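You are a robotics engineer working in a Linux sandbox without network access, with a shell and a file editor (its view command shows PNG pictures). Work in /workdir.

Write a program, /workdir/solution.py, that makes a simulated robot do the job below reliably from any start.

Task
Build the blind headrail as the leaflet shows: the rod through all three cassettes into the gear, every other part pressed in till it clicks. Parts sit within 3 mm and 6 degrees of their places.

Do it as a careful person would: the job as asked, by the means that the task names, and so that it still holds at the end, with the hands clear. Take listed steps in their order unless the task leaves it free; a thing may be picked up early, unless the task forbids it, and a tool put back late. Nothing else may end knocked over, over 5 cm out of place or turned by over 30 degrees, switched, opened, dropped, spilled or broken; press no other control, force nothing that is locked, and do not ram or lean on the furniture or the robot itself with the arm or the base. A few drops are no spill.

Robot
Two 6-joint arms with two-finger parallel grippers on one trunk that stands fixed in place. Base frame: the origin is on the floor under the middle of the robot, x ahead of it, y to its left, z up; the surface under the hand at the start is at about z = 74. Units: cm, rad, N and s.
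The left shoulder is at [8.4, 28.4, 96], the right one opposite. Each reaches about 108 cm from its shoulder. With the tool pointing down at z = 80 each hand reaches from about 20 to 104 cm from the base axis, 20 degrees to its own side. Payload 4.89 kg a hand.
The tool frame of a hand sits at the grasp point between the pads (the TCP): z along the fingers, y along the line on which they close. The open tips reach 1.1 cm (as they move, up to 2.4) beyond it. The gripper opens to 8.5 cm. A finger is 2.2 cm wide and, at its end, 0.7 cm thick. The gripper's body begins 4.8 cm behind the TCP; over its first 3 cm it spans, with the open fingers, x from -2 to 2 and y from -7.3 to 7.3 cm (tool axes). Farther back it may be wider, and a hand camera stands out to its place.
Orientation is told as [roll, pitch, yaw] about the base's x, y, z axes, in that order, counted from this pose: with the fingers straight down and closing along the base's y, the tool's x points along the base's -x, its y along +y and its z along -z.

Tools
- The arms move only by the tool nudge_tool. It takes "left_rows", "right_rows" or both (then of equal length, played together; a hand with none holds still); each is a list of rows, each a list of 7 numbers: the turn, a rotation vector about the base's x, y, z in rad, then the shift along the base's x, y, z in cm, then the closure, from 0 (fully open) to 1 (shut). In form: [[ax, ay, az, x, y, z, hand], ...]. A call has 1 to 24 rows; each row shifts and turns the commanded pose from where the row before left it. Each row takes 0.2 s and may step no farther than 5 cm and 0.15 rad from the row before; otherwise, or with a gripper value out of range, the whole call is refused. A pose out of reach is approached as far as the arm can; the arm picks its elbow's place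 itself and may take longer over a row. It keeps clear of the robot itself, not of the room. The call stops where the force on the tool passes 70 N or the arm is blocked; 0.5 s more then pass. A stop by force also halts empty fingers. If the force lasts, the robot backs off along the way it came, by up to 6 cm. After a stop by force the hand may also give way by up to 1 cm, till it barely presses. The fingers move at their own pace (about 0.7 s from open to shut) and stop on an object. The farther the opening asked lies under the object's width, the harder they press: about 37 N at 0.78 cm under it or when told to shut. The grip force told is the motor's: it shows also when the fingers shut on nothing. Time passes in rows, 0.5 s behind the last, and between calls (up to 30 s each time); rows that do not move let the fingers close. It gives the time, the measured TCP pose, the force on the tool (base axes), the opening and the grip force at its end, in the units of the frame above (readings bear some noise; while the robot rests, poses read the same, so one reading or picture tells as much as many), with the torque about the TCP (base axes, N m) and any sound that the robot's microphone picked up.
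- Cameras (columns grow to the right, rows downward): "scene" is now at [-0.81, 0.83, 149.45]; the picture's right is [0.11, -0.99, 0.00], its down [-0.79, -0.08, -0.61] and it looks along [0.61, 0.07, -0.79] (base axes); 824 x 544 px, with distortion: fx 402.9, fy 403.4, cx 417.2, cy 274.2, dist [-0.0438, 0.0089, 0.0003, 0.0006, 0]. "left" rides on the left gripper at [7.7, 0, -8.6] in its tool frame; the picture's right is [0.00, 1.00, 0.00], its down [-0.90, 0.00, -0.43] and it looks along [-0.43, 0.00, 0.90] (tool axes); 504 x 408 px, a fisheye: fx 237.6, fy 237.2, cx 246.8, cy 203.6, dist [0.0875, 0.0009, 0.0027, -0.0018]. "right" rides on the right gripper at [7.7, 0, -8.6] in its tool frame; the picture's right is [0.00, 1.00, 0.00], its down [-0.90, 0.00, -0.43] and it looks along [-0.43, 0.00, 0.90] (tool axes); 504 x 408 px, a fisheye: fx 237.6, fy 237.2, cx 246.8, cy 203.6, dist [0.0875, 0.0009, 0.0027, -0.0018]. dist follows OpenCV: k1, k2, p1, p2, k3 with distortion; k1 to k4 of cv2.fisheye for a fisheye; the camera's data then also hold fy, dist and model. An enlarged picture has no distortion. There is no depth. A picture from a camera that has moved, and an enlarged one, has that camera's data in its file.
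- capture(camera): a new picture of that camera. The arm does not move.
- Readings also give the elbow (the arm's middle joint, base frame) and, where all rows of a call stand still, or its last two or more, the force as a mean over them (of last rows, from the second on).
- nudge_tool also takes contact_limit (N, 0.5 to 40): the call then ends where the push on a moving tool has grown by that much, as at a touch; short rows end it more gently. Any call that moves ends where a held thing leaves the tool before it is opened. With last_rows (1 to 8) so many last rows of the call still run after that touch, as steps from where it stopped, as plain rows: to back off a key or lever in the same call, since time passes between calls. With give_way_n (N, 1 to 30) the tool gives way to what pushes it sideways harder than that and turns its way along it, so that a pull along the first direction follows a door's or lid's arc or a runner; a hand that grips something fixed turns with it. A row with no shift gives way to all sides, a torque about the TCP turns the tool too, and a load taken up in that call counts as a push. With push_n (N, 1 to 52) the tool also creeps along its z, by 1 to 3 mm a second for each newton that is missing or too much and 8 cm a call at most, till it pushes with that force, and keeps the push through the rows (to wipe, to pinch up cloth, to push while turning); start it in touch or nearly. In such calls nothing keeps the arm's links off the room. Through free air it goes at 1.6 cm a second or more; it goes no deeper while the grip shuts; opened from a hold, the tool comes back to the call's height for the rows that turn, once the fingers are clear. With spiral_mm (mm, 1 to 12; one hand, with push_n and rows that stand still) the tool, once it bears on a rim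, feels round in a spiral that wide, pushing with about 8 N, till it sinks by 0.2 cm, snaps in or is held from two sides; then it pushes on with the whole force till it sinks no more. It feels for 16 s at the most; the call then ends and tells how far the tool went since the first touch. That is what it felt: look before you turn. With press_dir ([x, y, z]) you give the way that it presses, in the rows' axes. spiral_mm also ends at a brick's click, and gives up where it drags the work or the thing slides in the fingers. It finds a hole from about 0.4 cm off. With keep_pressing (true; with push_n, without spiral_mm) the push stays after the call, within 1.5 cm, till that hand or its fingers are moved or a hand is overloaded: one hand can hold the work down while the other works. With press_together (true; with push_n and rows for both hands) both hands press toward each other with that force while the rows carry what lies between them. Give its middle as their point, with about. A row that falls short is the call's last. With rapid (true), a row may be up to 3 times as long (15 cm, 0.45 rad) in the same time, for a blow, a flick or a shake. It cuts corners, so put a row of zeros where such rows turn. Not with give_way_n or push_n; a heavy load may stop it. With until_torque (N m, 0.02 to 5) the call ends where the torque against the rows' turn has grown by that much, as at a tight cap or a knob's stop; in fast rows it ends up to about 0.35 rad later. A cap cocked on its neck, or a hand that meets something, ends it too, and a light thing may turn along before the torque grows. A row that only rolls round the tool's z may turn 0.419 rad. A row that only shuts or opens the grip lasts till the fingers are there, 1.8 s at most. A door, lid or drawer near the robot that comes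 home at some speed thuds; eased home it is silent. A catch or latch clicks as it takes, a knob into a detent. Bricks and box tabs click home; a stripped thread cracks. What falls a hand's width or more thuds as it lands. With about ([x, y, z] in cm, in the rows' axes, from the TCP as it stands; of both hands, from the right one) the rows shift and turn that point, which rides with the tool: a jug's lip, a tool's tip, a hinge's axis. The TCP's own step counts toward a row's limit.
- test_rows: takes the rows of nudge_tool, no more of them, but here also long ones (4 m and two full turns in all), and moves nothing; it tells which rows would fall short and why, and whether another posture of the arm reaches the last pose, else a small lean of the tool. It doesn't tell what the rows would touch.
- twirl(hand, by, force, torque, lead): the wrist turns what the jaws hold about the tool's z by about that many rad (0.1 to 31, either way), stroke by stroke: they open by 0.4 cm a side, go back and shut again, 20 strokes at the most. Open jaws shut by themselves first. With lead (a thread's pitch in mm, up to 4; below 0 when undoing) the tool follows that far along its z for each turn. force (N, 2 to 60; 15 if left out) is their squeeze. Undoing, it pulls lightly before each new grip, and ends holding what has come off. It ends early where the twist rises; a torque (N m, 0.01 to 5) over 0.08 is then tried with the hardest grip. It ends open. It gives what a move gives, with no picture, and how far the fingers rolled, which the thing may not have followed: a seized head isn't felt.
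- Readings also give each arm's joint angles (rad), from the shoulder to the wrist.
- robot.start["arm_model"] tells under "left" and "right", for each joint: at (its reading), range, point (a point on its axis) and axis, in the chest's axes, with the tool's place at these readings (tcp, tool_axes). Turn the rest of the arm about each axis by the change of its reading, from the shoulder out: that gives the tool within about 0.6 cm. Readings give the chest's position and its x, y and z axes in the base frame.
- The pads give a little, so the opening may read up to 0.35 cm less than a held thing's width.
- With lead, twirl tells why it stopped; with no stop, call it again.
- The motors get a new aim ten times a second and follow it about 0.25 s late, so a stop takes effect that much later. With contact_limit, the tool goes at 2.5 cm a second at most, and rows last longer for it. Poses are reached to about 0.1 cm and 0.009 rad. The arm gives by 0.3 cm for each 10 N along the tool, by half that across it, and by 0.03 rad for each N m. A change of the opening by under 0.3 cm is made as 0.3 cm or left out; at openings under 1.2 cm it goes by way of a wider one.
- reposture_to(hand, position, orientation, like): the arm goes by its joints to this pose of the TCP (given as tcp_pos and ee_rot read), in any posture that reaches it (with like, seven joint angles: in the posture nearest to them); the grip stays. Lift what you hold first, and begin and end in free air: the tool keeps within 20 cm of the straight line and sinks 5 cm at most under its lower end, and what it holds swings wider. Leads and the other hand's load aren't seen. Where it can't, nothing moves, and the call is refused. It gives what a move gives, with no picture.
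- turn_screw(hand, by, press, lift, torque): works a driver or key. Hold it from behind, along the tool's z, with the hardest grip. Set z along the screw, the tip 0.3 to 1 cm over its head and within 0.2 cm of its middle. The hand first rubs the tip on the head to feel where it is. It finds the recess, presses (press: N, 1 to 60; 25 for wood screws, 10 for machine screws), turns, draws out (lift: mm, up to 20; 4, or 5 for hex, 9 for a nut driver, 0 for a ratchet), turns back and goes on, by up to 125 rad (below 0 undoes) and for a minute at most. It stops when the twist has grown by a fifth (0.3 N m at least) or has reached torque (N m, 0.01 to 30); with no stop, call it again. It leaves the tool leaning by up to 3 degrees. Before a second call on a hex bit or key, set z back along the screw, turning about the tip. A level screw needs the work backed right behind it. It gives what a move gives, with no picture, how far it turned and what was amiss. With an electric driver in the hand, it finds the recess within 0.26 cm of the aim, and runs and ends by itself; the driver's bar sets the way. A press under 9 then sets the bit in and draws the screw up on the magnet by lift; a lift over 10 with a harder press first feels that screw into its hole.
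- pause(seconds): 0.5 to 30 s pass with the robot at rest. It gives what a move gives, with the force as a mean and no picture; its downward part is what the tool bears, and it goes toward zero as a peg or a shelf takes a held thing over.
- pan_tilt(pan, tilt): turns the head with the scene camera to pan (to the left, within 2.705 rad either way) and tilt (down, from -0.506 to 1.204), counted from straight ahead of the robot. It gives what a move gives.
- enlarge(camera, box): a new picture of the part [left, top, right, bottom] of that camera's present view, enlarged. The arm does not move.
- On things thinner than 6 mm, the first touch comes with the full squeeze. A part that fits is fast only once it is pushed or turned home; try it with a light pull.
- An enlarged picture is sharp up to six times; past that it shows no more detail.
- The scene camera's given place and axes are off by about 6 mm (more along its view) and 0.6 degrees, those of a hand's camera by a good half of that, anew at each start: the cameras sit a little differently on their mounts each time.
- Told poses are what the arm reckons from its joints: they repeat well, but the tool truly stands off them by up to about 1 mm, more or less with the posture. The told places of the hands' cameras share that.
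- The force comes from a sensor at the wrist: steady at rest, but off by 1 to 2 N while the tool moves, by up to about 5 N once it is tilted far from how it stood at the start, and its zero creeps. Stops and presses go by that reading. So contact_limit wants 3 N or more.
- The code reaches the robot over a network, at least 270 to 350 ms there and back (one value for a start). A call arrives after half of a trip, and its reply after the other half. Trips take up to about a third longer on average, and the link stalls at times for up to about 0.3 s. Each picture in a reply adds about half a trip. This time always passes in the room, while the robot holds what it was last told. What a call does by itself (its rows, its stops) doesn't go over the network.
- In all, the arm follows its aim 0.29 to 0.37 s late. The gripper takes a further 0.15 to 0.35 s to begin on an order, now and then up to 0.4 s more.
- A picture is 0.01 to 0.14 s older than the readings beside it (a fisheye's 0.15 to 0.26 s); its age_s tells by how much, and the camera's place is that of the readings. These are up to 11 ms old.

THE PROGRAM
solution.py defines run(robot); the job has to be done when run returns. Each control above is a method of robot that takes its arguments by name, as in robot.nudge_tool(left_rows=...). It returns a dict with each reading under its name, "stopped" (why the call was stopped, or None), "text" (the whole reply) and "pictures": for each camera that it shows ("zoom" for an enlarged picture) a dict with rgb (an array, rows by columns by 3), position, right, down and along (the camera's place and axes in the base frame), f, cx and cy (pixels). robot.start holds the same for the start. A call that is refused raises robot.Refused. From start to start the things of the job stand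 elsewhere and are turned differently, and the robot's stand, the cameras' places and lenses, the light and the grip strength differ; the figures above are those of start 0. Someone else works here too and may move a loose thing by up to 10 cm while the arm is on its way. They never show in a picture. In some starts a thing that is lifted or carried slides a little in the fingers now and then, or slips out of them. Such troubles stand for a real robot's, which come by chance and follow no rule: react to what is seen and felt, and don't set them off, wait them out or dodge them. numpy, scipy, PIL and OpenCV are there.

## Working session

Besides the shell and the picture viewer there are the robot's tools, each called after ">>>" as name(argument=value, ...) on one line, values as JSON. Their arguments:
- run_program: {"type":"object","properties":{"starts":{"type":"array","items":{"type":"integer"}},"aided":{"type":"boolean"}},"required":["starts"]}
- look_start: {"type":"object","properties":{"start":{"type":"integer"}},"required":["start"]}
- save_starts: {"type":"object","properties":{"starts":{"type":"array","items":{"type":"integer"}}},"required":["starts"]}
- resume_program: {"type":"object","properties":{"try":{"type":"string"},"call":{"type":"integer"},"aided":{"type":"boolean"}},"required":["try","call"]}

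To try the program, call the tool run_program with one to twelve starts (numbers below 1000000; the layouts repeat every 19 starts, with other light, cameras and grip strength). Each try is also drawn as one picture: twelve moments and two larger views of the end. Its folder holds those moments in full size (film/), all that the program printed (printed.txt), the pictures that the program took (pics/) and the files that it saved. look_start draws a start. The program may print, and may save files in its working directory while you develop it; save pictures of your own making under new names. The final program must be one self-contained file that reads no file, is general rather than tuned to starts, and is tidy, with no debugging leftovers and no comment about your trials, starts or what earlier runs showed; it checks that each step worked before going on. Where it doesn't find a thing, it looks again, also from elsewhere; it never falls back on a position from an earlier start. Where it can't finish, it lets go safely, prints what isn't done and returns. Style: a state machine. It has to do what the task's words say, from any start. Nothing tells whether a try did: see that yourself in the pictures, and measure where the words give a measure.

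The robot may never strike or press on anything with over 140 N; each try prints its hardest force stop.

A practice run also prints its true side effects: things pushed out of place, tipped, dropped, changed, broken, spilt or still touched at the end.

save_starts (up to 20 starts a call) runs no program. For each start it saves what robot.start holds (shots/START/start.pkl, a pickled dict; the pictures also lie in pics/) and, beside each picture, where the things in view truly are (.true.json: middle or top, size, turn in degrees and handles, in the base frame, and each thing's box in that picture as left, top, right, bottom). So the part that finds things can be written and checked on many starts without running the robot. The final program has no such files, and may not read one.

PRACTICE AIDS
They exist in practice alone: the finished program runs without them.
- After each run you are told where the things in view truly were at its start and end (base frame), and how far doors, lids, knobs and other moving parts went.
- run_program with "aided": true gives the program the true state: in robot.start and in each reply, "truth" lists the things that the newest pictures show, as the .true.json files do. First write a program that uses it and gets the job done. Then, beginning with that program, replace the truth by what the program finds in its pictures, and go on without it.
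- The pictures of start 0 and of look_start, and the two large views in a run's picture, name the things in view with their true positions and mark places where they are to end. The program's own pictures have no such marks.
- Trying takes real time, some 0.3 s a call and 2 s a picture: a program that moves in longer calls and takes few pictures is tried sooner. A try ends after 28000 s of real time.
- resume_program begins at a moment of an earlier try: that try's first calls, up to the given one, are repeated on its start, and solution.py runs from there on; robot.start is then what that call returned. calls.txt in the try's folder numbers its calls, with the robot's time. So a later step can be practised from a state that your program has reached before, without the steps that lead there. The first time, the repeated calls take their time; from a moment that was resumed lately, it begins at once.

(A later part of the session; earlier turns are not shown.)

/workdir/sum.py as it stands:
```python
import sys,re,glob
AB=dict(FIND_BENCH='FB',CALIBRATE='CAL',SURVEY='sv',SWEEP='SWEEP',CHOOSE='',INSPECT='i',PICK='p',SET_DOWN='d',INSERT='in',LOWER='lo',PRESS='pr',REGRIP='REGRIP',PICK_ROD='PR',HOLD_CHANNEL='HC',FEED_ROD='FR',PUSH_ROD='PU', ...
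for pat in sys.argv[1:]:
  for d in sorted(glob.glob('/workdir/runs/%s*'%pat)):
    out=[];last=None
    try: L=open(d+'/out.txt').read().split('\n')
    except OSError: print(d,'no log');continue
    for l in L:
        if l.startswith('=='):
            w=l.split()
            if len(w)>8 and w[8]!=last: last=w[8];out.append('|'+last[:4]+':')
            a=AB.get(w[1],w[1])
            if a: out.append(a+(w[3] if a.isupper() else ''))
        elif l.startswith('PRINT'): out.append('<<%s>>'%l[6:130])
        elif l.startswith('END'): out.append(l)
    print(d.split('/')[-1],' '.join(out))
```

>>> run_program(starts=[0,4,5,6,7,8,9,10], aided=true)

```text
start 0: the program ran to its end; ended at 1090 s after 592 calls; force stops 0; side effects: none; picture: runs/021_start0/film.png
truly, at the start (base frame, cm): drive rod middle [45.8, 5.0, 76.3], turned -90.0 degrees; winder gear middle [40.3, 6.1, 76.5], turned 43.0 degrees; cord cassette middle [63.6, 4.3, 76.3], turned 26.0 degrees; cord cassette middle [52.6, -17.0, 76.3], turned -93.0 degrees; cord cassette middle [74.8, -15.3, 75.4], turned 16.0 degrees; end plug middle [61.2, -42.1, 75.5], turned -90.0 degrees; mounting clip middle [51.4, 45.6, 75.2], turned -18.0 degrees; mounting clip middle [75.7, 29.3, 74.8], turned -79.0 degrees; headrail work board middle [55.3, 2.0, 75.0], turned -90.0 degrees; headrail channel middle [56.3, 8.0, 76.6], turned -90.0 degrees
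truly, at the end (base frame, cm): drive rod middle [56.4, 9.2, 76.8], turned -90.0 degrees; winder gear middle [56.5, 25.9, 77.5], turned -91.0 degrees; cord cassette middle [56.5, 19.4, 77.3], turned 89.0 degrees; cord cassette middle [56.4, 8.2, 77.3], turned -91.0 degrees; cord cassette middle [56.2, -3.0, 77.3], turned -91.0 degrees; end plug middle [56.2, -8.7, 77.4], turned 90.0 degrees; mounting clip middle [56.3, 2.6, 77.5], turned -91.0 degrees; mounting clip middle [56.4, 13.8, 77.5], turned 89.0 degrees
The headrail is built.

start 4: the program ran to its end; ended at 1030 s after 571 calls; force stops 0; side effects: none; picture: runs/021_start4/film.png
truly, at the start (base frame, cm): drive rod middle [45.8, 10.0, 76.3], turned -90.0 degrees; winder gear middle [55.4, 39.9, 76.5], turned 94.0 degrees; cord cassette middle [70.8, 10.2, 76.3], turned 158.0 degrees; cord cassette middle [57.2, -11.1, 76.3], turned 43.0 degrees; cord cassette middle [68.7, 1.8, 76.3], turned -158.0 degrees; end plug middle [45.0, -17.1, 75.8], turned 62.0 degrees; mounting clip middle [43.9, 43.9, 75.7], turned 13.0 degrees; mounting clip middle [78.9, 38.4, 74.8], turned 83.0 degrees; headrail work board middle [55.3, 7.0, 75.0], turned -90.0 degrees; headrail channel middle [56.3, 13.0, 76.6], turned -90.0 degrees; headrail leaflet middle [93.1, 3.7, 87.3], turned -77.0 degrees
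truly, at the end (base frame, cm): drive rod middle [56.3, 14.2, 76.8], turned -90.0 degrees; winder gear middle [56.3, 30.8, 77.5], turned -91.0 degrees; cord cassette middle [56.3, 24.2, 77.3], turned 90.0 degrees; cord cassette middle [56.3, 1.8, 77.3], turned -90.0 degrees; cord cassette middle [56.3, 13.0, 77.3], turned 90.0 degrees; end plug middle [56.3, -4.0, 77.4], turned 90.0 degrees; mounting clip middle [56.3, 18.6, 77.5], turned -90.0 degrees; mounting clip middle [56.3, 7.4, 77.5], turned 90.0 degrees
The headrail is built.

start 5: the program ran to its end; ended at 1213 s after 1052 calls; force stops 0; side effects: none; picture: runs/021_start5/film.png
truly, at the start (base frame, cm): drive rod middle [50.8, -5.0, 76.3], turned -90.0 degrees; winder gear middle [78.7, 6.9, 76.0], turned -163.0 degrees; cord cassette middle [69.0, -13.0, 76.3], turned 108.0 degrees; cord cassette middle [64.5, -29.2, 76.3], turned 44.0 degrees; cord cassette middle [77.8, -43.2, 76.0], turned 113.0 degrees; end plug middle [42.0, -24.4, 75.4], turned -180.0 degrees; mounting clip middle [69.3, 10.2, 75.7], turned 163.0 degrees; mounting clip middle [45.6, -2.9, 75.7], turned -63.0 degrees; headrail channel middle [61.3, -2.0, 76.6], turned -90.0 degrees; headrail work board middle [60.3, -8.0, 75.0], turned -90.0 degrees
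truly, at the end (base frame, cm): drive rod middle [61.1, -0.5, 76.8], turned -90.0 degrees; winder gear middle [61.2, 16.1, 77.5], turned -90.0 degrees; cord cassette middle [61.2, 9.6, 77.3], turned -90.0 degrees; cord cassette middle [61.2, -1.6, 77.3], turned 90.0 degrees; cord cassette middle [61.2, -12.8, 77.3], turned 90.0 degrees; end plug middle [41.9, -24.4, 75.3], turned -180.0 degrees; mounting clip middle [69.3, 10.2, 75.7], turned 163.0 degrees; mounting clip middle [45.6, -2.9, 75.7], turned -63.0 degrees
INSPECT: no gear shows where one was seen
PICK: the hand can't get at the plug
PICK: the hand can't get at the plug
PICK: the hand can't get at the plug
PICK: the hand can't get at the plug

start 6: the program ran to its end; ended at 1392 s after 782 calls; force stops 0; side effects: none; picture: runs/021_start6/film.png
truly, at the start (base frame, cm): drive rod middle [50.8, -5.0, 76.3], turned -90.0 degrees; winder gear middle [67.6, 21.8, 76.5], turned 52.0 degrees; cord cassette middle [75.5, 3.4, 76.3], turned 14.0 degrees; cord cassette middle [67.9, -31.2, 76.3], turned -12.0 degrees; cord cassette middle [78.8, -33.2, 75.9], turned -24.0 degrees; end plug middle [58.7, -34.8, 75.8], turned -140.0 degrees; mounting clip middle [82.5, 10.1, 74.8], turned -65.0 degrees; mounting clip middle [42.9, 5.6, 75.2], turned -85.0 degrees; headrail channel middle [61.3, -2.0, 76.6], turned -90.0 degrees; headrail work board middle [60.3, -8.0, 75.0], turned -90.0 degrees
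truly, at the end (base frame, cm): drive rod middle [60.6, 0.2, 76.8], turned -93.0 degrees; winder gear middle [61.4, 17.2, 77.5], turned -93.0 degrees; cord cassette middle [61.1, 10.6, 77.3], turned 87.0 degrees; cord cassette middle [60.6, -0.6, 77.3], turned 87.0 degrees; cord cassette middle [60.1, -11.7, 77.3], turned -93.0 degrees; end plug middle [59.8, -17.5, 77.4], turned 87.0 degrees; mounting clip middle [60.3, -6.2, 77.5], turned -93.0 degrees; mounting clip middle [60.9, 5.0, 77.5], turned 87.0 degrees
FEED_ROD: the rod doesn't show in the hand
The headrail is built.

start 7: the program ran to its end; ended at 789 s after 473 calls; force stops 0; side effects: none; picture: runs/021_start7/film.png
truly, at the start (base frame, cm): drive rod middle [50.8, 0.0, 76.3], turned -90.0 degrees; winder gear middle [77.2, 5.9, 76.3], turned -152.0 degrees; cord cassette middle [42.8, -10.3, 76.0], turned -124.0 degrees; cord cassette middle [72.6, -13.6, 76.3], turned -171.0 degrees; cord cassette middle [57.5, -31.6, 76.3], turned 21.0 degrees; end plug middle [41.0, -1.7, 74.9], turned 133.0 degrees; mounting clip middle [71.8, 35.7, 75.7], turned 59.0 degrees; mounting clip middle [56.8, 25.1, 75.7], turned -53.0 degrees; headrail work board middle [60.3, -3.0, 75.0], turned -90.0 degrees; headrail channel middle [61.3, 3.0, 76.6], turned -90.0 degrees; headrail leaflet middle [98.8, -2.7, 87.3], turned -103.0 degrees
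truly, at the end (base frame, cm): drive rod middle [50.8, 0.0, 76.3], turned -90.0 degrees; winder gear middle [61.6, 20.9, 77.5], turned -91.0 degrees; cord cassette middle [10.9, -13.6, 6.0], turned -134.0 degrees; cord cassette middle [61.6, 14.4, 77.3], turned 90.0 degrees; cord cassette middle [61.5, 3.2, 77.3], turned 90.0 degrees; end plug middle [41.0, -1.7, 74.9], turned 133.0 degrees; mounting clip middle [71.8, 35.7, 75.7], turned 59.0 degrees; mounting clip middle [56.8, 25.1, 75.7], turned -53.0 degrees
SET_DOWN: the right hand was stopped on its way: stopped in row 14 (right hand): the held thing left the tool; the commanded pose is now the measured one
SWEEP: the cassette doesn't show anywhere
SWEEP: the cassette doesn't show anywhere
SWEEP: the cassette doesn't show anywhere
SWEEP: the cassette doesn't show anywhere

start 8: the program ran to its end; ended at 292 s after 170 calls; force stops 0; side effects: none; picture: runs/021_start8/film.png
truly, at the start (base frame, cm): drive rod middle [45.8, 10.0, 76.3], turned -90.0 degrees; winder gear middle [41.6, 41.3, 76.5], turned -75.0 degrees; cord cassette middle [74.2, -30.3, 75.9], turned -46.0 degrees; cord cassette middle [63.7, -0.5, 76.3], turned -27.0 degrees; cord cassette middle [75.7, -10.2, 75.4], turned 147.0 degrees; end plug middle [60.6, -12.9, 75.8], turned 133.0 degrees; mounting clip middle [51.6, 49.0, 75.7], turned 68.0 degrees; mounting clip middle [47.6, 30.3, 75.7], turned 98.0 degrees; headrail channel middle [56.3, 13.0, 76.6], turned -90.0 degrees; headrail work board middle [55.3, 7.0, 75.0], turned -90.0 degrees
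truly, at the end (base frame, cm): drive rod middle [45.8, 10.0, 76.3], turned -90.0 degrees; winder gear middle [41.6, 41.3, 76.5], turned -75.0 degrees; cord cassette middle [74.2, -30.3, 75.9], turned -46.0 degrees; cord cassette middle [63.7, -0.5, 76.3], turned -27.0 degrees; cord cassette middle [75.7, -10.2, 75.4], turned 147.0 degrees; end plug middle [60.6, -12.9, 75.8], turned 133.0 degrees; mounting clip middle [51.6, 49.0, 75.7], turned 68.0 degrees; mounting clip middle [47.6, 30.3, 75.7], turned 98.0 degrees; headrail channel middle [56.3, 13.0, 76.6], turned -90.0 degrees; headrail work board middle [55.3, 7.0, 75.0], turned -90.0 degrees
PICK: the hand can't get at the gear
PICK: the hand can't get at the gear
PICK: the hand can't get at the gear
PICK: the hand met something on its way to the gear

start 9: the program ran to its end; ended at 1201 s after 651 calls; force stops 0; side effects: none; picture: runs/021_start9/film.png
truly, at the start (base frame, cm): drive rod middle [45.8, 0.0, 76.3], turned -90.0 degrees; winder gear middle [63.3, 9.3, 76.5], turned 152.0 degrees; cord cassette middle [63.1, -48.5, 75.8], turned 173.0 degrees; cord cassette middle [69.9, -14.5, 76.3], turned -25.0 degrees; cord cassette middle [45.6, -21.1, 76.3], turned -140.0 degrees; end plug middle [40.7, -0.9, 75.8], turned -169.0 degrees; mounting clip middle [48.7, 39.1, 75.2], turned 14.0 degrees; mounting clip middle [51.7, 32.7, 75.7], turned 8.0 degrees; headrail channel middle [56.3, 3.0, 76.6], turned -90.0 degrees; headrail work board middle [55.3, -3.0, 75.0], turned -90.0 degrees; headrail leaflet middle [90.0, -6.7, 87.3], turned -103.0 degrees
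truly, at the end (base frame, cm): drive rod middle [56.3, 4.4, 76.8], turned -90.0 degrees; winder gear middle [56.2, 21.2, 77.5], turned -90.0 degrees; cord cassette middle [56.4, -7.8, 77.3], turned -90.0 degrees; cord cassette middle [56.3, 14.6, 77.3], turned -90.0 degrees; cord cassette middle [56.3, 3.4, 77.3], turned -90.0 degrees; end plug middle [56.4, -13.6, 77.4], turned 91.0 degrees; mounting clip middle [56.4, -2.2, 77.5], turned 90.0 degrees; mounting clip middle [56.3, 9.0, 77.5], turned -90.0 degrees
PICK: the left hand was stopped: stopped in row 6 (left hand): the held thing left the tool; the commanded pose is now the measured one
INSERT: the left hand was stopped on its way: stopped in row 12 (left hand): the held thing left the tool; the commanded pose is now the measured one
The headrail is built.

start 10: the program ran to its end; ended at 1177 s after 637 calls; force stops 0; side effects: none; picture: runs/021_start10/film.png
truly, at the start (base frame, cm): drive rod middle [50.8, 0.0, 76.3], turned -90.0 degrees; winder gear middle [51.2, 23.8, 76.5], turned -49.0 degrees; cord cassette middle [70.9, -5.8, 76.3], turned -145.0 degrees; cord cassette middle [79.5, -41.2, 75.9], turned 152.0 degrees; cord cassette middle [53.5, -24.2, 76.3], turned 27.0 degrees; end plug middle [64.0, -27.0, 75.8], turned 24.0 degrees; mounting clip middle [55.9, 11.3, 75.7], turned 134.0 degrees; mounting clip middle [43.1, 17.0, 75.2], turned -41.0 degrees; headrail channel middle [61.3, 3.0, 76.6], turned -90.0 degrees; headrail work board middle [60.3, -3.0, 75.0], turned -90.0 degrees; headrail leaflet middle [94.5, 1.1, 87.3], turned -76.0 degrees
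truly, at the end (base frame, cm): drive rod middle [61.2, 4.1, 76.8], turned -91.0 degrees; winder gear middle [61.3, 20.8, 77.5], turned -91.0 degrees; cord cassette middle [61.2, 14.3, 77.3], turned -90.0 degrees; cord cassette middle [61.0, -8.1, 77.3], turned 89.0 degrees; cord cassette middle [61.1, 3.1, 77.3], turned 89.0 degrees; end plug middle [61.0, -14.0, 77.3], turned 90.0 degrees; mounting clip middle [61.1, 8.7, 77.5], turned -91.0 degrees; mounting clip middle [61.0, -2.5, 77.5], turned -91.0 degrees
PICK: the right hand doesn't hold what it should
The headrail is built.
```

```bash
cd /workdir; python3 sum.py 021 | cut -c1-900; echo; for s in 7 9; do grep -B7 -A2 "^PRINT.*left the tool" runs/021_start$s/out.txt | cut -c1-175; done
```

```text
021_start0 |gear: FB0 CAL7 sv i p d p in lo pr |cass: sv i p d p in lo pr sv i p d p in lo pr sv i p d p d p in lo pr |rod: sv PR357 HC367 FR374 PU392 |plug: sv i p d p in lo pr |clip: sv i p in lo pr sv i p in lo pr CHECK589 <<The headrail is built.>> END real 1125 t 1089.5 calls 592
021_start10 |gear: FB0 CAL7 sv i p d p in lo pr |cass: sv i p d p in lo pr sv i p d p in lo pr sv i p d p in lo pr |rod: sv i p d PR358 HC368 FR375 PU393 |plug: sv p <<PICK: the right hand doesn't hold what it should>> REC433 sv i p d p in lo pr |clip: sv i p d p in lo pr sv i p in lo pr CHECK634 <<The headrail is built.>> END real 1210 t 1176.5 calls 637
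021_start4 |gear: FB0 CAL7 sv i p d p in lo pr |cass: sv i p d p in lo pr sv i p d p in lo pr sv i p d p in lo pr |rod: sv PR335 HC345 FR352 PU370 |plug: sv i p d p in lo pr |clip: sv i p in lo pr sv i p in lo pr CHECK568 <<The headrail is built.>> END real 1065 t 1029.1 calls 571
021_start5 |gear: FB0 CAL7 sv i <<INSPECT: no gear shows where one was seen>> REC69 sv i p d p in lo pr |cass: sv i p d p d p in lo pr sv i p d p in lo pr sv i p d p d p in lo pr |rod: sv PR393 HC403 FR411 PU429 |plug: sv i p <<PICK: the hand can't get at the plug>> REC599 sv i p <<PICK: the hand can't get at the plug>> REC742 sv i p <<PICK: the hand can't get at the plug>> REC893 sv i p <<PICK: the hand can't get at the plug>> REC1052 END real 1342 t 1140.7 calls 1052
021_start6 |gear: FB0 CAL7 sv i p d p in lo pr |cass: sv i p d p in lo pr sv i p d p in lo pr sv i p d p in lo pr |rod: sv i p d PR361 HC371 FR379 <<FEED_ROD: the rod doesn't show in the hand>> REC382 BACK385 sv PR403 HC413 FR420 PU437 |plug: sv p d p in lo pr |clip: sv i p in lo pr sv i p in lo pr REGRIP656 in lo pr REGRIP719 in lo pr REGRIP740 in lo pr CHECK778 <<The headrail is built.>> END real 1452 t 1391.6 calls 782
021_start7 |gear: FB0 CAL7 sv i p d p in lo pr |cass: sv i p d p in lo pr sv i p d <<SET_DOWN: the right hand was stopped on its way: stopped in row 14 (right hand): the held thing left the tool; the commanded>> REC214 BACK215 sv i p d p in lo pr sv SWEEP297 <<SWEEP: the cassette doesn't show anywhere>> REC332 sv SWEEP344 <<SWEEP: the cassette doesn't show anywhere>> REC379 sv SWEEP391 <<SWEEP: the cassette doesn't show anywhere>> REC426 sv SWEEP438 <<SWEEP: the cassette doesn't show anywhere>> REC473 END real 834 t 787.9 calls 473
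021_start8 |gear: FB0 CAL7 sv i p <<PICK: the hand can't get at the gear>> REC82 sv i p <<PICK: the hand can't get at the gear>> REC114 sv i p <<PICK: the hand can't get at the gear>> REC147 sv i p <<PICK: the hand met something on its way to the gear>> REC170 END real 315 t 291.8 calls 170
021_start9 |gear: FB0 CAL7 sv i p d p <<PICK: the left hand was stopped: stopped in row 6 (left hand): the held thing left the tool; the commanded pose is now the m>> REC90 sv i p in <<INSERT: the left hand was stopped on its way: stopped in row 12 (left hand): the held thing left the tool; the commanded pos>> REC118 sv i p in lo pr |cass: sv i p d p in lo pr sv i p d p in lo pr sv i p d p in lo pr |rod: sv i p d PR415 HC425 FR432 PU450 |plug: sv p d p in lo pr |clip: sv i p in lo pr sv i p in lo pr CHECK648 <<The headrail is built.>> END real 1242 t 1200.0 calls 651

  > find_again 0.0s cassette sup 0.93 moved [0.   0.04 0.  ] 1.1deg TRUE d=[0.03 0.08 0.04] yaw -124.0 tilt 100
   [209] t=385.6 r 6 6 [39.66, -8.44, 79.41] [0.181, -0.824, -0.74] F [-1.0, -0.2, -0.7] w 7.04  
   [210] t=388.7 r 10 6 [41.86, -9.72, 76.96] [0.181, -0.824, -0.74] F [-1.1, -0.7, -0.7] w 7.04  
   [211] t=391.6 r 3  [41.85, -9.71, 76.97] [0.181, -0.826, -0.74] F [-0.9, -0.6, -0.5] w 5.19  
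   [212] t=394.3 r 8  [41.84, -9.71, 83.54] [0.181, -0.826, -0.74] F [-0.8, -0.6, -2.9] w 5.19  
== SET_DOWN call 212 t 394.3 real 415 cassette [ 42.83 -10.22  76.04] x[0.57 0.82 0.12] z[-0.8   0.58 -0.17]
   [214] t=398.4 r 16  [48.63, -23.49, 82.96] [-0.101, 0.744, -0.103] F [1.4, 2.3, 3.1] w 2.79 stopped in row 14 (right hand): the held thing left the tool; the commanded pose
PRINT SET_DOWN: the right hand was stopped on its way: stopped in row 14 (right hand): the held thing left the tool; the commanded pose is now the measured one
== RECOVER call 214 t 398.4 real 421 cassette [ 42.83 -10.22  76.04] x[0.57 0.82 0.12] z[-0.8   0.58 -0.17]
   [215] t=401.1 r 8  [48.62, -23.48, 87.92] [-0.103, 0.743, -0.105] F [1.9, 2.1, 1.5] w 0.0  ['heard: thud']
   [85] t=155.3 l 3  [66.3, 9.02, 86.72] [-0.002, -0.002, -0.005] F [-0.4, -0.4, 0.2] w 4.61  
   [86] enlarge left 
  > find_again 0.0s gear sup 0.83 moved [ 0.02 -0.07 -0.05] 0.6deg TRUE d=[-0.11 -0.09 -0.05] yaw 180.0 tilt 0
   [87] t=158.1 l 6 6 [66.23, 8.96, 84.3] [-0.002, -0.002, 0.012] F [-0.2, 0.1, -0.1] w 4.61  
   [88] t=161.1 l 10 6 [66.26, 8.96, 80.77] [-0.002, -0.002, 0.012] F [-0.5, -0.3, 0.9] w 4.61  
   [89] t=163.3 l 3  [66.26, 8.96, 80.77] [0.0, -0.002, 0.012] F [-0.3, -0.2, 1.2] w 2.84  
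   [90] t=165.2 l 8  [66.28, 8.95, 85.68] [-0.002, -0.002, 0.012] F [-0.7, 0.2, 0.3] w 0.0 stopped in row 6 (left hand): the held thing left the tool; the commanded pose is no
PRINT PICK: the left hand was stopped: stopped in row 6 (left hand): the held thing left the tool; the commanded pose is now the measured one
== RECOVER call 90 t 165.2 real 192 gear [67.37  8.91 77.19] x[-1.   -0.01 -0.  ] z[-0. -0.  1.]
   [91] t=167.0 l 3  [66.29, 8.95, 85.72] [-0.002, -0.002, 0.012] F [-0.7, 0.4, 0.1] w 1.19  
--
  > find_again 0.0s gear sup 0.84 moved [ 0.02  0.04 -0.03] 0.3deg TRUE d=[-0.06 -0.09 -0.09] yaw 151.0 tilt 0
   [113] t=206.5 l 6 6 [66.42, 8.28, 84.27] [0.001, -0.004, -0.492] F [-0.6, 0.4, 0.8] w 4.61  
   [114] t=209.6 l 10 6 [66.4, 8.25, 80.78] [0.001, -0.004, -0.492] F [-0.3, -0.3, 0.8] w 4.61  
   [115] t=211.8 l 3  [66.4, 8.25, 80.8] [0.001, -0.002, -0.492] F [-0.6, -0.3, 1.1] w 2.81  
   [116] t=214.4 l 8  [66.4, 8.26, 87.25] [0.001, -0.002, -0.492] F [-0.5, 0.3, -1.0] w 2.81  
== INSERT call 116 t 214.4 real 237 gear [67.41  7.73 77.18] x[-0.88  0.47 -0.  ] z[-0.  0.  1.]
   [118] t=218.1 l 18  [59.45, 16.29, 87.26] [0.0, 0.002, 0.935] F [-0.2, -0.7, 0.5] w 0.0 stopped in row 12 (left hand): the held thing left the tool; the commanded pose is n
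PRINT INSERT: the left hand was stopped on its way: stopped in row 12 (left hand): the held thing left the tool; the commanded pose is now the measured one
== RECOVER call 118 t 218.1 real 241 gear [67.41  7.73 77.18] x[-0.88  0.47 -0.  ] z[-0.  0.  1.]
   [119] t=220.1 l 3  [59.45, 16.29, 87.28] [0.002, 0.002, 0.937] F [0.1, -0.6, 0.6] w 1.19  
```

```bash
cd /workdir && sed -n '/== PICK call .* plug/,/^PRINT PICK/p' runs/021_start5/out.txt | head -12 | cut -c1-230; sed -n '/== PICK call .* plug/,/^PRINT PICK/p' runs/021_start5/out.txt | grep -o 'test .*' | sed 's/[0-9.]\+/N/g' | cut -c1-150 | sort | uniq -c | sort -rn | head -4;  echo; sed -n '/== INSPECT/,/^PRINT PICK/p' runs/021_start8/out.txt | head -26 | cut -c1-200; tail -16 runs/021_start8/out.txt | cut -c1-200
```

```text
== PICK call 469 t 887.5 real 933 plug [ 41.9  -24.3   75.18] x[-0.2   0.    0.98] z[-0.95 -0.24 -0.19]
   [471] t=892.0 r 10  [41.98, -47.08, 103.95] [0.0, 0.002, 0.0] F [-0.9, 0.3, 0.3] w 4.0  
   [472] test left hand would fall short: row 21, 22, 23, 24 (row 21: the arm would meet the other arm; short by 2.4 cm and 0.035 rad; no clear posture reaches the last pose 
   [473] test left hand would fall short: row 20, 21, 22, 23, 24 (row 20: the arm would meet the other arm; short by 4.5 cm and 0.0 rad; no clear posture reaches the last pos
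   [474] test left hand would fall short: row 20, 21, 22, 23, 24 (row 20: the arm would meet the other arm; short by 1.5 cm and 0.0 rad; no clear posture reaches the last pos
   [475] test left hand would fall short: row 21, 22, 23, 24 (row 21: the arm would meet the other arm; short by 5.7 cm and 0.0 rad; no clear posture reaches the last pose fr
   [476] test left hand would fall short: row 20, 21, 22, 23, 24 (row 20: the arm would meet the other arm; short by 2.2 cm and 0.0 rad; no clear posture reaches the last pos
   [477] test left hand would fall short: row 21, 22, 23, 24 (row 21: the arm would meet the other arm; short by 5.2 cm and 0.0 rad; no clear posture reaches the last pose fr
   [478] test left hand would fall short: row 21, 22, 23, 24 (row 21: the arm would meet the other arm; short by 3.3 cm and 0.0 rad; no clear posture reaches the last pose fr
   [479] test left hand would fall short: row 20, 21, 22, 23, 24 (row 20: the arm would meet the other arm; short by 0.9 cm and 0.0 rad; no clear posture reaches the last pos
   [480] test left hand would fall short: row 21, 22, 23, 24 (row 21: the arm would meet the other arm; short by 2.7 cm and 0.105 rad; no clear posture reaches the last pose 
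   [481] test left hand would fall short: row 19, 20, 21, 22, 23, 24 (row 19: the arm would meet the other arm; short by 0.4 cm and 0.0 rad; no clear posture reaches the last
    118 test left hand would fall short: row N, N, N (row N: the arm would meet the other arm; short by N cm and N rad; no clear posture reaches the last pose
     94 test left hand would fall short: row N, N, N, N (row N: the arm would meet the other arm; short by N cm and N rad; no clear posture reaches the last p
     82 test left hand would fall short: row N, N, N, N, N (row N: the arm would meet the other arm; short by N cm and N rad; no clear posture reaches the las
     65 test left hand would fall short: row N, N, N, N, N, N, N (row N: the arm would meet the other arm; short by N cm and N rad; no clear posture reaches t

== INSPECT call 57 t 77.0 real 139 gear [42.06 41.67 76.  ] x[ 0.24 -0.96 -0.13] z[-0.97 -0.24 -0.02]
   [59] t=110.9 l 19  [43.75, 44.31, 83.94] [-0.002, -0.352, -2.108] F [1.0, 0.7, -1.2] w 8.5  
   [60] enlarge left 
  > find_near 0.6s gear [0.78, 0.78, 0.73, 0.73]
  > way_up 0.0s gear sure 31 sup 0.78 [41.54 41.32 76.54] x[ 0.24 -0.96 -0.15] z[-0.97 -0.24  0.  ] TRUE d=[-0.06  0.02  0.04] yaw -75.0 tilt 90
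   [62] t=118.5 l 24  [44.47, 41.74, 83.91] [0.199, 0.16, 0.883] F [1.2, -0.1, -1.3] w 8.5  
   [63] t=122.6 l 15  [44.88, 40.18, 83.9] [-0.002, -0.351, 2.601] F [0.7, -0.3, -0.4] w 8.5  
   [64] enlarge left 
  > find_near 0.6s gear [0.85, 0.85, 0.85, 0.78]
  > way_up 0.0s gear sure 66 sup 0.83 [41.54 41.31 76.53] x[ 0.24 -0.96 -0.14] z[-0.97 -0.24  0.  ] TRUE d=[-0.06  0.01  0.03] yaw -75.0 tilt 90
== PICK call 64 t 122.6 real 161 gear [41.54 41.31 76.53] x[ 0.24 -0.96 -0.14] z[-0.97 -0.24  0.  ]
   [66] t=130.3 l 23  [42.05, 46.98, 103.94] [0.0, -0.002, -0.002] F [0.0, 0.2, -0.4] w 8.5  
   [67] test right hand would fall short: row 24 (row 24: the arm would meet the other arm; short by 6.0 cm and 0.0 rad; another posture of the arm reaches the last pose)
   [68] test right hand would fall short: row 22, 23, 24 (row 22: the arm would meet the other arm; short by 5.9 cm and 0.052 rad; no clear posture reaches the last pose fro
   [69] test right hand would fall short: row 22, 23, 24 (row 22: the arm would meet the other arm; short by 2.4 cm and 0.087 rad; no clear posture reaches the last pose fro
   [70] test right hand would fall short: row 21, 22, 23, 24 (row 21: the arm would meet the other arm; short by 3.6 cm and 0.035 rad; no clear posture reaches the last pose
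   [71] test right hand would fall short: row 20, 21, 22, 23, 24 (row 20: the arm would meet the other arm; short by 0.7 cm and 0.017 rad; no clear posture reaches the last 
   [72] test right hand would fall short: row 20, 21, 22, 23, 24 (row 20: the arm would meet the other arm; short by 3.1 cm and 0.035 rad; no clear posture reaches the last 
   [73] test right hand would fall short: row 19, 20, 21, 22, 23, 24 (row 19: the arm would meet the other arm; short by 0.7 cm and 0.017 rad; no clear posture reaches the l
   [74] test right hand would fall short: row 24 (row 24: the arm would meet the other arm; short by 6.3 cm and 0.0 rad; another posture of the arm reaches the last pose)
   [75] test right hand would fall short: row 19, 20, 21, 22, 23, 24 (row 19: the arm would meet the other arm; short by 1.3 cm and 0.017 rad; no clear posture reaches the l
   [76] test right hand would fall short: row 19, 20, 21, 22, 23, 24 (row 19: the arm would meet the other arm; short by 2.1 cm and 0.087 rad; no clear posture reaches the l
   [77] test right hand would fall short: row 22, 23, 24 (row 22: the arm would meet the other arm; short by 6.0 cm and 0.052 rad; no clear posture reaches the last pose fro
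   [78] test right hand would fall short: row 22, 23, 24 (row 22: the arm would meet the other arm; short by 2.5 cm and 0.105 rad; no clear posture reaches the last pose fro
   [79] test right hand would fall short: row 21, 22, 23, 24 (row 21: the arm would meet the other arm; short by 3.7 cm and 0.035 rad; no clear posture reaches the last pose
   [80] test right hand would fall short: row 20, 21, 22, 23, 24 (row 20: the arm would meet the other arm; short by 0.7 cm and 0.017 rad; no clear posture reaches the last 
   [160] t=263.8 l 15  [44.39, 39.8, 84.41] [-0.002, -0.354, 2.608] F [0.3, 0.1, 0.0] w 8.5  
   [161] enlarge left 
  > find_near 0.6s gear [0.87, 0.87, 0.87, 0.87]
  > way_up 0.0s gear sure 68 sup 0.85 [41.56 41.31 76.56] x[ 0.24 -0.96 -0.15] z[-0.97 -0.25  0.  ] TRUE d=[-0.04  0.01  0.06] yaw -75.0 tilt 90
== PICK call 161 t 263.8 real 299 gear [41.56 41.31 76.56] x[ 0.24 -0.96 -0.15] z[-0.97 -0.25  0.  ]
   [163] t=271.7 l 23  [41.96, 47.07, 104.01] [-0.004, -0.003, 0.0] F [0.0, -0.2, -0.6] w 8.5  
   [165] t=278.0 r 24  [40.28, -12.49, 95.71] [0.085, -0.204, 0.075] F [-0.3, -1.8, 0.0] w 8.5  
   [166] t=283.9 r 24  [38.59, 22.09, 87.24] [0.152, -0.424, 0.129] F [-0.1, -1.6, 0.4] w 8.5  
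   [167] t=287.4 r 13  [37.87, 37.83, 83.46] [0.171, -0.527, 0.155] F [-0.1, -1.8, -0.1] w 8.5  ['right hand out of reach, approached as far as the arm can: row 12 (row 12: the arm would m']
   [168] t=289.7 r 3  [37.88, 37.82, 83.45] [0.171, -0.527, 0.155] F [0.0, -1.6, -0.4] w 5.3  
   [169] enlarge right 
  > find_again 0.0s gear sup 0.81 moved [ 0.1  -0.04 -0.1 ] 0.8deg TRUE d=[ 0.07 -0.03 -0.03] yaw -75.0 tilt 90
   [170] t=291.8 r 8 6 [37.85, 37.95, 83.35] [0.171, -0.527, 0.155] F [0.0, -1.4, -0.3] w 5.3  ['right hand out of reach, approached as far as the arm can: row 2 (row 2: the arm would mee']
PRINT PICK: the hand met something on its way to the gear
== RECOVER call 170 t 291.8 real 315 gear [41.64 41.24 76.49] x[ 0.24 -0.96 -0.13] z[-0.97 -0.24  0.  ]
END real 315 t 291.8 calls 170
```

```bash
cd /workdir && sed -n '/== FEED_ROD call 379/,/== SURVEY/p' runs/021_start6/out.txt | cut -c1-170; sed -n '/== PICK call 6[0-9][0-9].* clip/,$p' runs/021_start6/out.txt | grep -v "enlarge\|find_rail" | sed 's/\[-\?0.[0-9]*, -\?0.[0-9]*, -\?[0-9].[0-9]*\] F/F/' | cut -c1-150 | sed -n '/== INSERT call 6[3-9]/,$p' | head -120
```

```text
== FEED_ROD call 379 t 678.8 real 662 rod 
   [380] t=681.9 r 11  [61.56, -22.67, 84.52] [0.004, 0.003, -1.567] F [-0.2, 0.0, -1.6] w 0.48  
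   [381] enlarge right 
  > find_rail 0.2s sup 0.92 marks 0.63 moved [-0.1  -0.11  0.1 ] -0.09deg TRUE d=[ 0.02 -0.02  0.11] yaw -90.0 tilt 0
   [382] enlarge scene 
  > find_held_rod 0.3s sup 0.63 0.07 moved [-0.01 -0.13 -0.  ] [-0. -0.  0.] TRUE d=[ 0.01  0.07 -0.13] yaw -90.0 tilt 0
PRINT FEED_ROD: the rod doesn't show in the hand
== RECOVER call 382 t 681.9 real 670 rod 
   [383] t=685.6 r 6  [61.56, -22.71, 87.9] [0.004, 0.003, -1.567] F [0.1, 0.6, -0.4] w 0.48  
   [384] t=687.5 l 3  [61.51, 12.75, 79.09] [0.005, -0.002, 1.574] F [-1.0, -0.2, 0.7] w 4.83  
   [385] t=690.0 l 8  [61.45, 12.81, 85.12] [0.005, -0.002, 1.574] F [-1.1, 0.2, -0.2] w 4.83  
== PUT_BACK call 385 t 690.0 real 677 rod 
   [387] t=696.2 l 24  [41.95, 47.12, 104.06] [0.0, -0.004, 0.0] F [-0.6, -0.4, -0.5] w 4.83  
   [388] t=697.3 l 1  [41.98, 47.11, 104.04] [0.002, -0.002, 0.002] F [-0.5, -0.3, -0.4] w 4.83  
   [390] t=700.0 r 7  [50.8, -8.27, 84.92] [-0.005, 0.0, -1.559] F [0.4, 0.1, -1.7] w 0.48  
   [391] t=705.6 r 24 3 [50.84, -8.28, 78.95] [-0.005, 0.0, -1.559] F [0.6, 0.4, -1.6] w 0.48  
   [392] t=707.4 r 18 3 [50.85, -8.28, 78.38] [-0.005, 0.0, -1.559] F [0.3, 1.2, -0.6] w 0.48 CONTACT 
   [393] t=709.3 r 3  [50.85, -8.28, 78.38] [-0.005, 0.0, -1.559] F [-0.1, 1.0, -0.4] w 1.67  
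   [394] t=711.6 r 7  [50.82, -8.29, 84.34] [-0.005, 0.0, -1.559] F [0.3, 0.9, -0.5] w 1.67  
== SURVEY call 394 t 711.6 real 697 rod 
```

```bash
cd /workdir && awk '/== INSERT call/ && $4>590 {f=1} f' runs/021_start6/out.txt | grep -v "enlarge\|find_rail" | sed 's/\[-\?0.[0-9]*, -\?0.[0-9]*, -\?[0-9].[0-9]*\] F/F/' | cut -c1-140 | awk '/== INSERT/{n++} n>=1' | head -75
```

```text
== INSERT call 599 t 1081.5 real 1111 clip [82.4  10.19 74.8 ] x[-0.42  0.91  0.  ] z[-0. -0.  1.]
   [601] t=1084.5 l 9  [61.6, -7.31, 83.99] F [-0.8, 0.0, -0.6] w 3.94  
  > find_held 0.1s clip sup 0.63 moved [-0.06  0.01 -0.12] 0.0deg TRUE d=[ 0.09  0.12 -0.04] yaw -90.0 tilt 0
   [604] t=1088.2 l 6 6 [61.4, -7.32, 81.56] F [-0.8, -0.1, -0.4] w 3.94  
  > find_held 0.1s clip sup 0.68 moved [-0.66 -0.06  0.74] 6.5deg TRUE d=[ 0.01 -0.53 -0.77] yaw -90.0 tilt 0
   [607] t=1092.9 l 11 4 [61.43, -6.83, 82.05] F [-1.1, -0.8, -1.8] w 3.94  
   [608] t=1094.8 l 5 4 [61.43, -6.95, 81.71] F [-1.2, -0.1, -1.2] w 3.94  
   [609] t=1097.5 l 9 4 [61.45, -6.97, 80.75] F [-1.0, 0.0, -0.6] w 3.94  
== LOWER call 609 t 1097.5 real 1130 clip [61.31 -8.03 79.03] x[ 0.    0.99 -0.11] z[0.   0.11 0.99]
   [610] t=1100.8 l 12 6 [61.45, -6.94, 79.65] F [-1.1, -0.3, -1.3] w 3.94  
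   [611] t=1102.7 l 3  [61.45, -6.94, 79.64] F [-1.1, -0.1, -1.2] w 5.13  
   [612] t=1105.0 l 7  [61.41, -6.93, 85.15] F [-1.3, -0.2, -1.1] w 5.13  
== PRESS call 612 t 1105.0 real 1137 clip [61.4  -7.39 77.1 ] x[ 0.  1. -0.] z[-0.  0.  1.]
  > find_held 0.2s clip sup 0.83 moved [ 0.54 -0.01 -0.05] 6.1deg TRUE d=[-0.02  0.13  0.04] yaw -90.0 tilt 6
  > seating [-0.53 -0.01  0.11] [-0.   6.1  0. ] clicked False TRUE [-0.5   0.    0.15] tilt 6
   [615] t=1108.9 l 3  [61.41, -6.93, 85.14] F [-1.3, -0.2, -0.9] w 0.0  
   [616] t=1111.4 l 8 4 [61.45, -7.35, 81.9] F [-1.2, -0.4, -0.2] w 0.0  
   [617] t=1114.6 l 13 5 [61.45, -7.33, 80.82] F [-0.2, -0.4, -0.3] w 0.0 CONTACT 
   [618] t=1116.1 l 3  [61.45, -7.33, 80.8] F [-1.5, 0.3, 3.0] w 0.0  
   [619] t=1117.5 l 3  [61.45, -7.34, 80.78] F [-2.9, 1.4, 9.4] w 0.0  
   [620] t=1119.0 l 3  [61.46, -7.36, 80.75] F [-3.9, 1.9, 13.8] w 0.0  
   [621] t=1120.5 l 3  [61.46, -7.37, 80.75] F [-2.6, 2.2, 17.6] w 0.0  
   [622] t=1122.0 l 3  [61.46, -7.36, 80.74] F [-3.1, 0.1, 21.1] w 0.0  
   [623] t=1123.5 l 3  [61.46, -7.37, 80.73] F [-4.7, 1.0, 27.3] w 0.0  
   [624] t=1125.0 l 3  [61.47, -7.37, 80.73] F [-5.4, 1.4, 31.4] w 0.0  
   [625] t=1126.5 l 3  [61.46, -7.38, 80.73] F [-4.3, 1.7, 34.7] w 0.0  
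   [626] t=1128.0 l 3  [61.47, -7.38, 80.72] F [-5.4, 0.2, 40.7] w 0.0  
   [627] t=1129.5 l 3  [61.46, -7.38, 80.72] F [-3.9, 0.1, 44.1] w 0.0  
   [628] t=1131.0 l 3  [61.46, -7.38, 80.71] F [-2.7, 0.4, 49.8] w 0.0  
   [629] t=1132.6 l 3  [61.46, -7.39, 80.71] F [-3.5, 0.9, 53.7] w 0.0  
   [630] t=1134.1 l 3  [61.46, -7.39, 80.7] F [-4.7, 1.7, 58.0] w 0.0  
   [631] t=1136.6 l 8  [61.11, -7.21, 80.82] F [-0.5, 0.3, 0.4] w 0.0  
   [632] t=1138.5 l 5  [61.08, -7.18, 82.35] F [-0.4, -0.2, -1.0] w 0.0  
   [633] t=1140.0 l 3  [61.43, -7.4, 85.31] F [-0.4, 0.1, -0.9] w 5.71  
  > find_held 0.2s clip sup 0.83 moved [ 0.54 -0.02 -0.1 ] 5.8deg TRUE d=[ 0.02  0.06 -0.02] yaw -90.0 tilt 6
  > seating [-0.54 -0.02  0.1 ] [ 0.   5.8 -0. ] clicked False TRUE [-0.6  -0.01  0.15] tilt 6
   [636] t=1143.9 l 3  [61.44, -7.39, 85.3] F [-0.3, 0.1, -1.1] w 0.0  
   [637] t=1146.3 l 8 4 [61.22, -7.31, 81.99] F [-0.9, -0.2, -0.4] w 0.0  
   [638] t=1149.6 l 13 5 [61.19, -7.33, 80.79] F [-0.8, -0.1, -0.5] w 0.0 CONTACT 
   [639] t=1151.1 l 3  [61.19, -7.33, 80.78] F [-1.6, 0.5, 3.0] w 0.0  
   [640] t=1152.6 l 3  [61.19, -7.33, 80.75] F [-3.4, 1.4, 9.4] w 0.0  
   [641] t=1154.1 l 3  [61.19, -7.33, 80.74] F [-4.7, 1.9, 13.7] w 0.0  
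   [642] t=1155.6 l 3  [61.19, -7.34, 80.74] F [-3.4, 2.4, 17.3] w 0.0  
   [643] t=1157.1 l 3  [61.21, -7.33, 80.74] F [-4.2, 0.8, 22.9] w 0.0  
   [644] t=1158.6 l 3  [61.2, -7.33, 80.73] F [-2.9, 0.8, 26.7] w 0.0  
   [645] t=1160.1 l 3  [61.2, -7.33, 80.73] F [-3.7, 1.1, 30.8] w 0.0  
   [646] t=1161.6 l 3  [61.2, -7.33, 80.72] F [-4.6, -0.5, 36.3] w 0.0  
   [647] t=1163.2 l 3  [61.2, -7.34, 80.72] F [-3.7, 2.3, 40.3] w 0.0  
   [648] t=1164.7 l 3  [61.2, -7.34, 80.72] F [-4.2, 0.1, 44.0] w 0.0  
   [649] t=1166.2 l 3  [61.21, -7.35, 80.71] F [-5.5, 0.9, 50.2] w 0.0  
   [650] t=1167.7 l 3  [61.2, -7.35, 80.71] F [-3.8, 1.0, 53.8] w 0.0  
   [651] t=1169.2 l 3  [61.2, -7.35, 80.7] F [-4.8, 1.9, 57.9] w 0.0  
   [652] t=1171.7 l 8  [60.74, -7.15, 80.82] F [-0.2, -0.1, -0.1] w 0.0  
   [653] t=1173.6 l 5  [60.72, -7.12, 82.33] F [-0.8, 0.1, -1.5] w 0.0  
   [654] t=1175.2 l 3  [61.24, -7.26, 85.29] F [-0.9, 0.3, -0.7] w 5.75  
  > find_held 0.2s clip sup 0.83 moved [ 0.54 -0.02 -0.06] 7.1deg TRUE d=[ 0.02  0.14 -0.06] yaw -91.0 tilt 6
  > seating [-0.54 -0.02  0.06] [-0.   7.1 -0. ] clicked False TRUE [-0.5  -0.11  0.15] tilt 6
== REGRIP call 656 t 1175.2 real 1223 clip [61.02 -6.66 77.54] x[-0.02 -0.99 -0.12] z[-0.   -0.12  0.99]
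   [657] t=1179.0 l 6 6 [60.96, -7.34, 82.97] F [-0.8, 0.1, -1.3] w 5.75  
   [658] t=1181.9 l 10 6 [60.94, -6.91, 79.43] F [-0.8, -0.2, -0.1] w 5.75  
   [659] t=1183.8 l 3  [60.94, -6.91, 79.46] F [-0.6, -0.2, -0.1] w 3.94  
   [660] t=1186.3 l 8  [60.94, -6.89, 80.58] F [-1.1, -0.7, -1.3] w 3.94  
   [662] t=1189.2 l 7  [60.95, -6.91, 85.92] F [-0.3, 0.2, -1.2] w 3.94  
== INSERT call 662 t 1189.2 real 1234 clip [61.02 -6.66 77.54] x[-0.02 -0.99 -0.12] z[-0.   -0.12  0.99]
   [664] t=1190.9 l 2  [60.98, -7.23, 84.03] F [-0.6, 0.0, -1.3] w 3.94  
  > find_held 0.1s clip sup 0.60 moved [-0.01  0.01 -0.02] 0.0deg TRUE d=[ 0.07  0.08 -0.1 ] yaw -91.0 tilt 1
   [667] t=1194.6 l 6 6 [60.84, -7.16, 81.56] F [-0.9, -0.4, -1.5] w 3.94  
  > find_held 0.1s clip sup 0.67 moved [-0.74 -0.05  0.81] 7.5deg TRUE d=[-0.07 -0.69 -0.83] yaw -91.0 tilt 1
   [670] t=1199.4 l 12 4 [60.82, -6.76, 82.21] F [-1.2, -0.1, -1.3] w 3.94  
   [671] t=1201.3 l 5 4 [60.8, -6.89, 81.88] F [-1.2, -0.8, -0.7] w 3.94  
   [672] t=1204.1 l 9 4 [60.86, -6.83, 80.98] F [-1.4, 0.3, -1.2] w 3.94  
== LOWER call 672 t 1204.1 real 1251 clip [60.73 -7.89 78.87] x[-0.02 -0.99  0.13] z[0.   0.13 0.99]
   [673] t=1207.4 l 12 6 [60.89, -6.78, 79.95] F [-0.9, -0.1, -0.7] w 3.91  
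   [674] t=1209.5 l 3  [60.89, -6.78, 79.95] F [-0.9, -0.1, -0.5] w 5.13  
   [675] t=1211.8 l 7  [60.87, -6.8, 85.42] F [-0.6, -0.4, -0.9] w 5.13  
```

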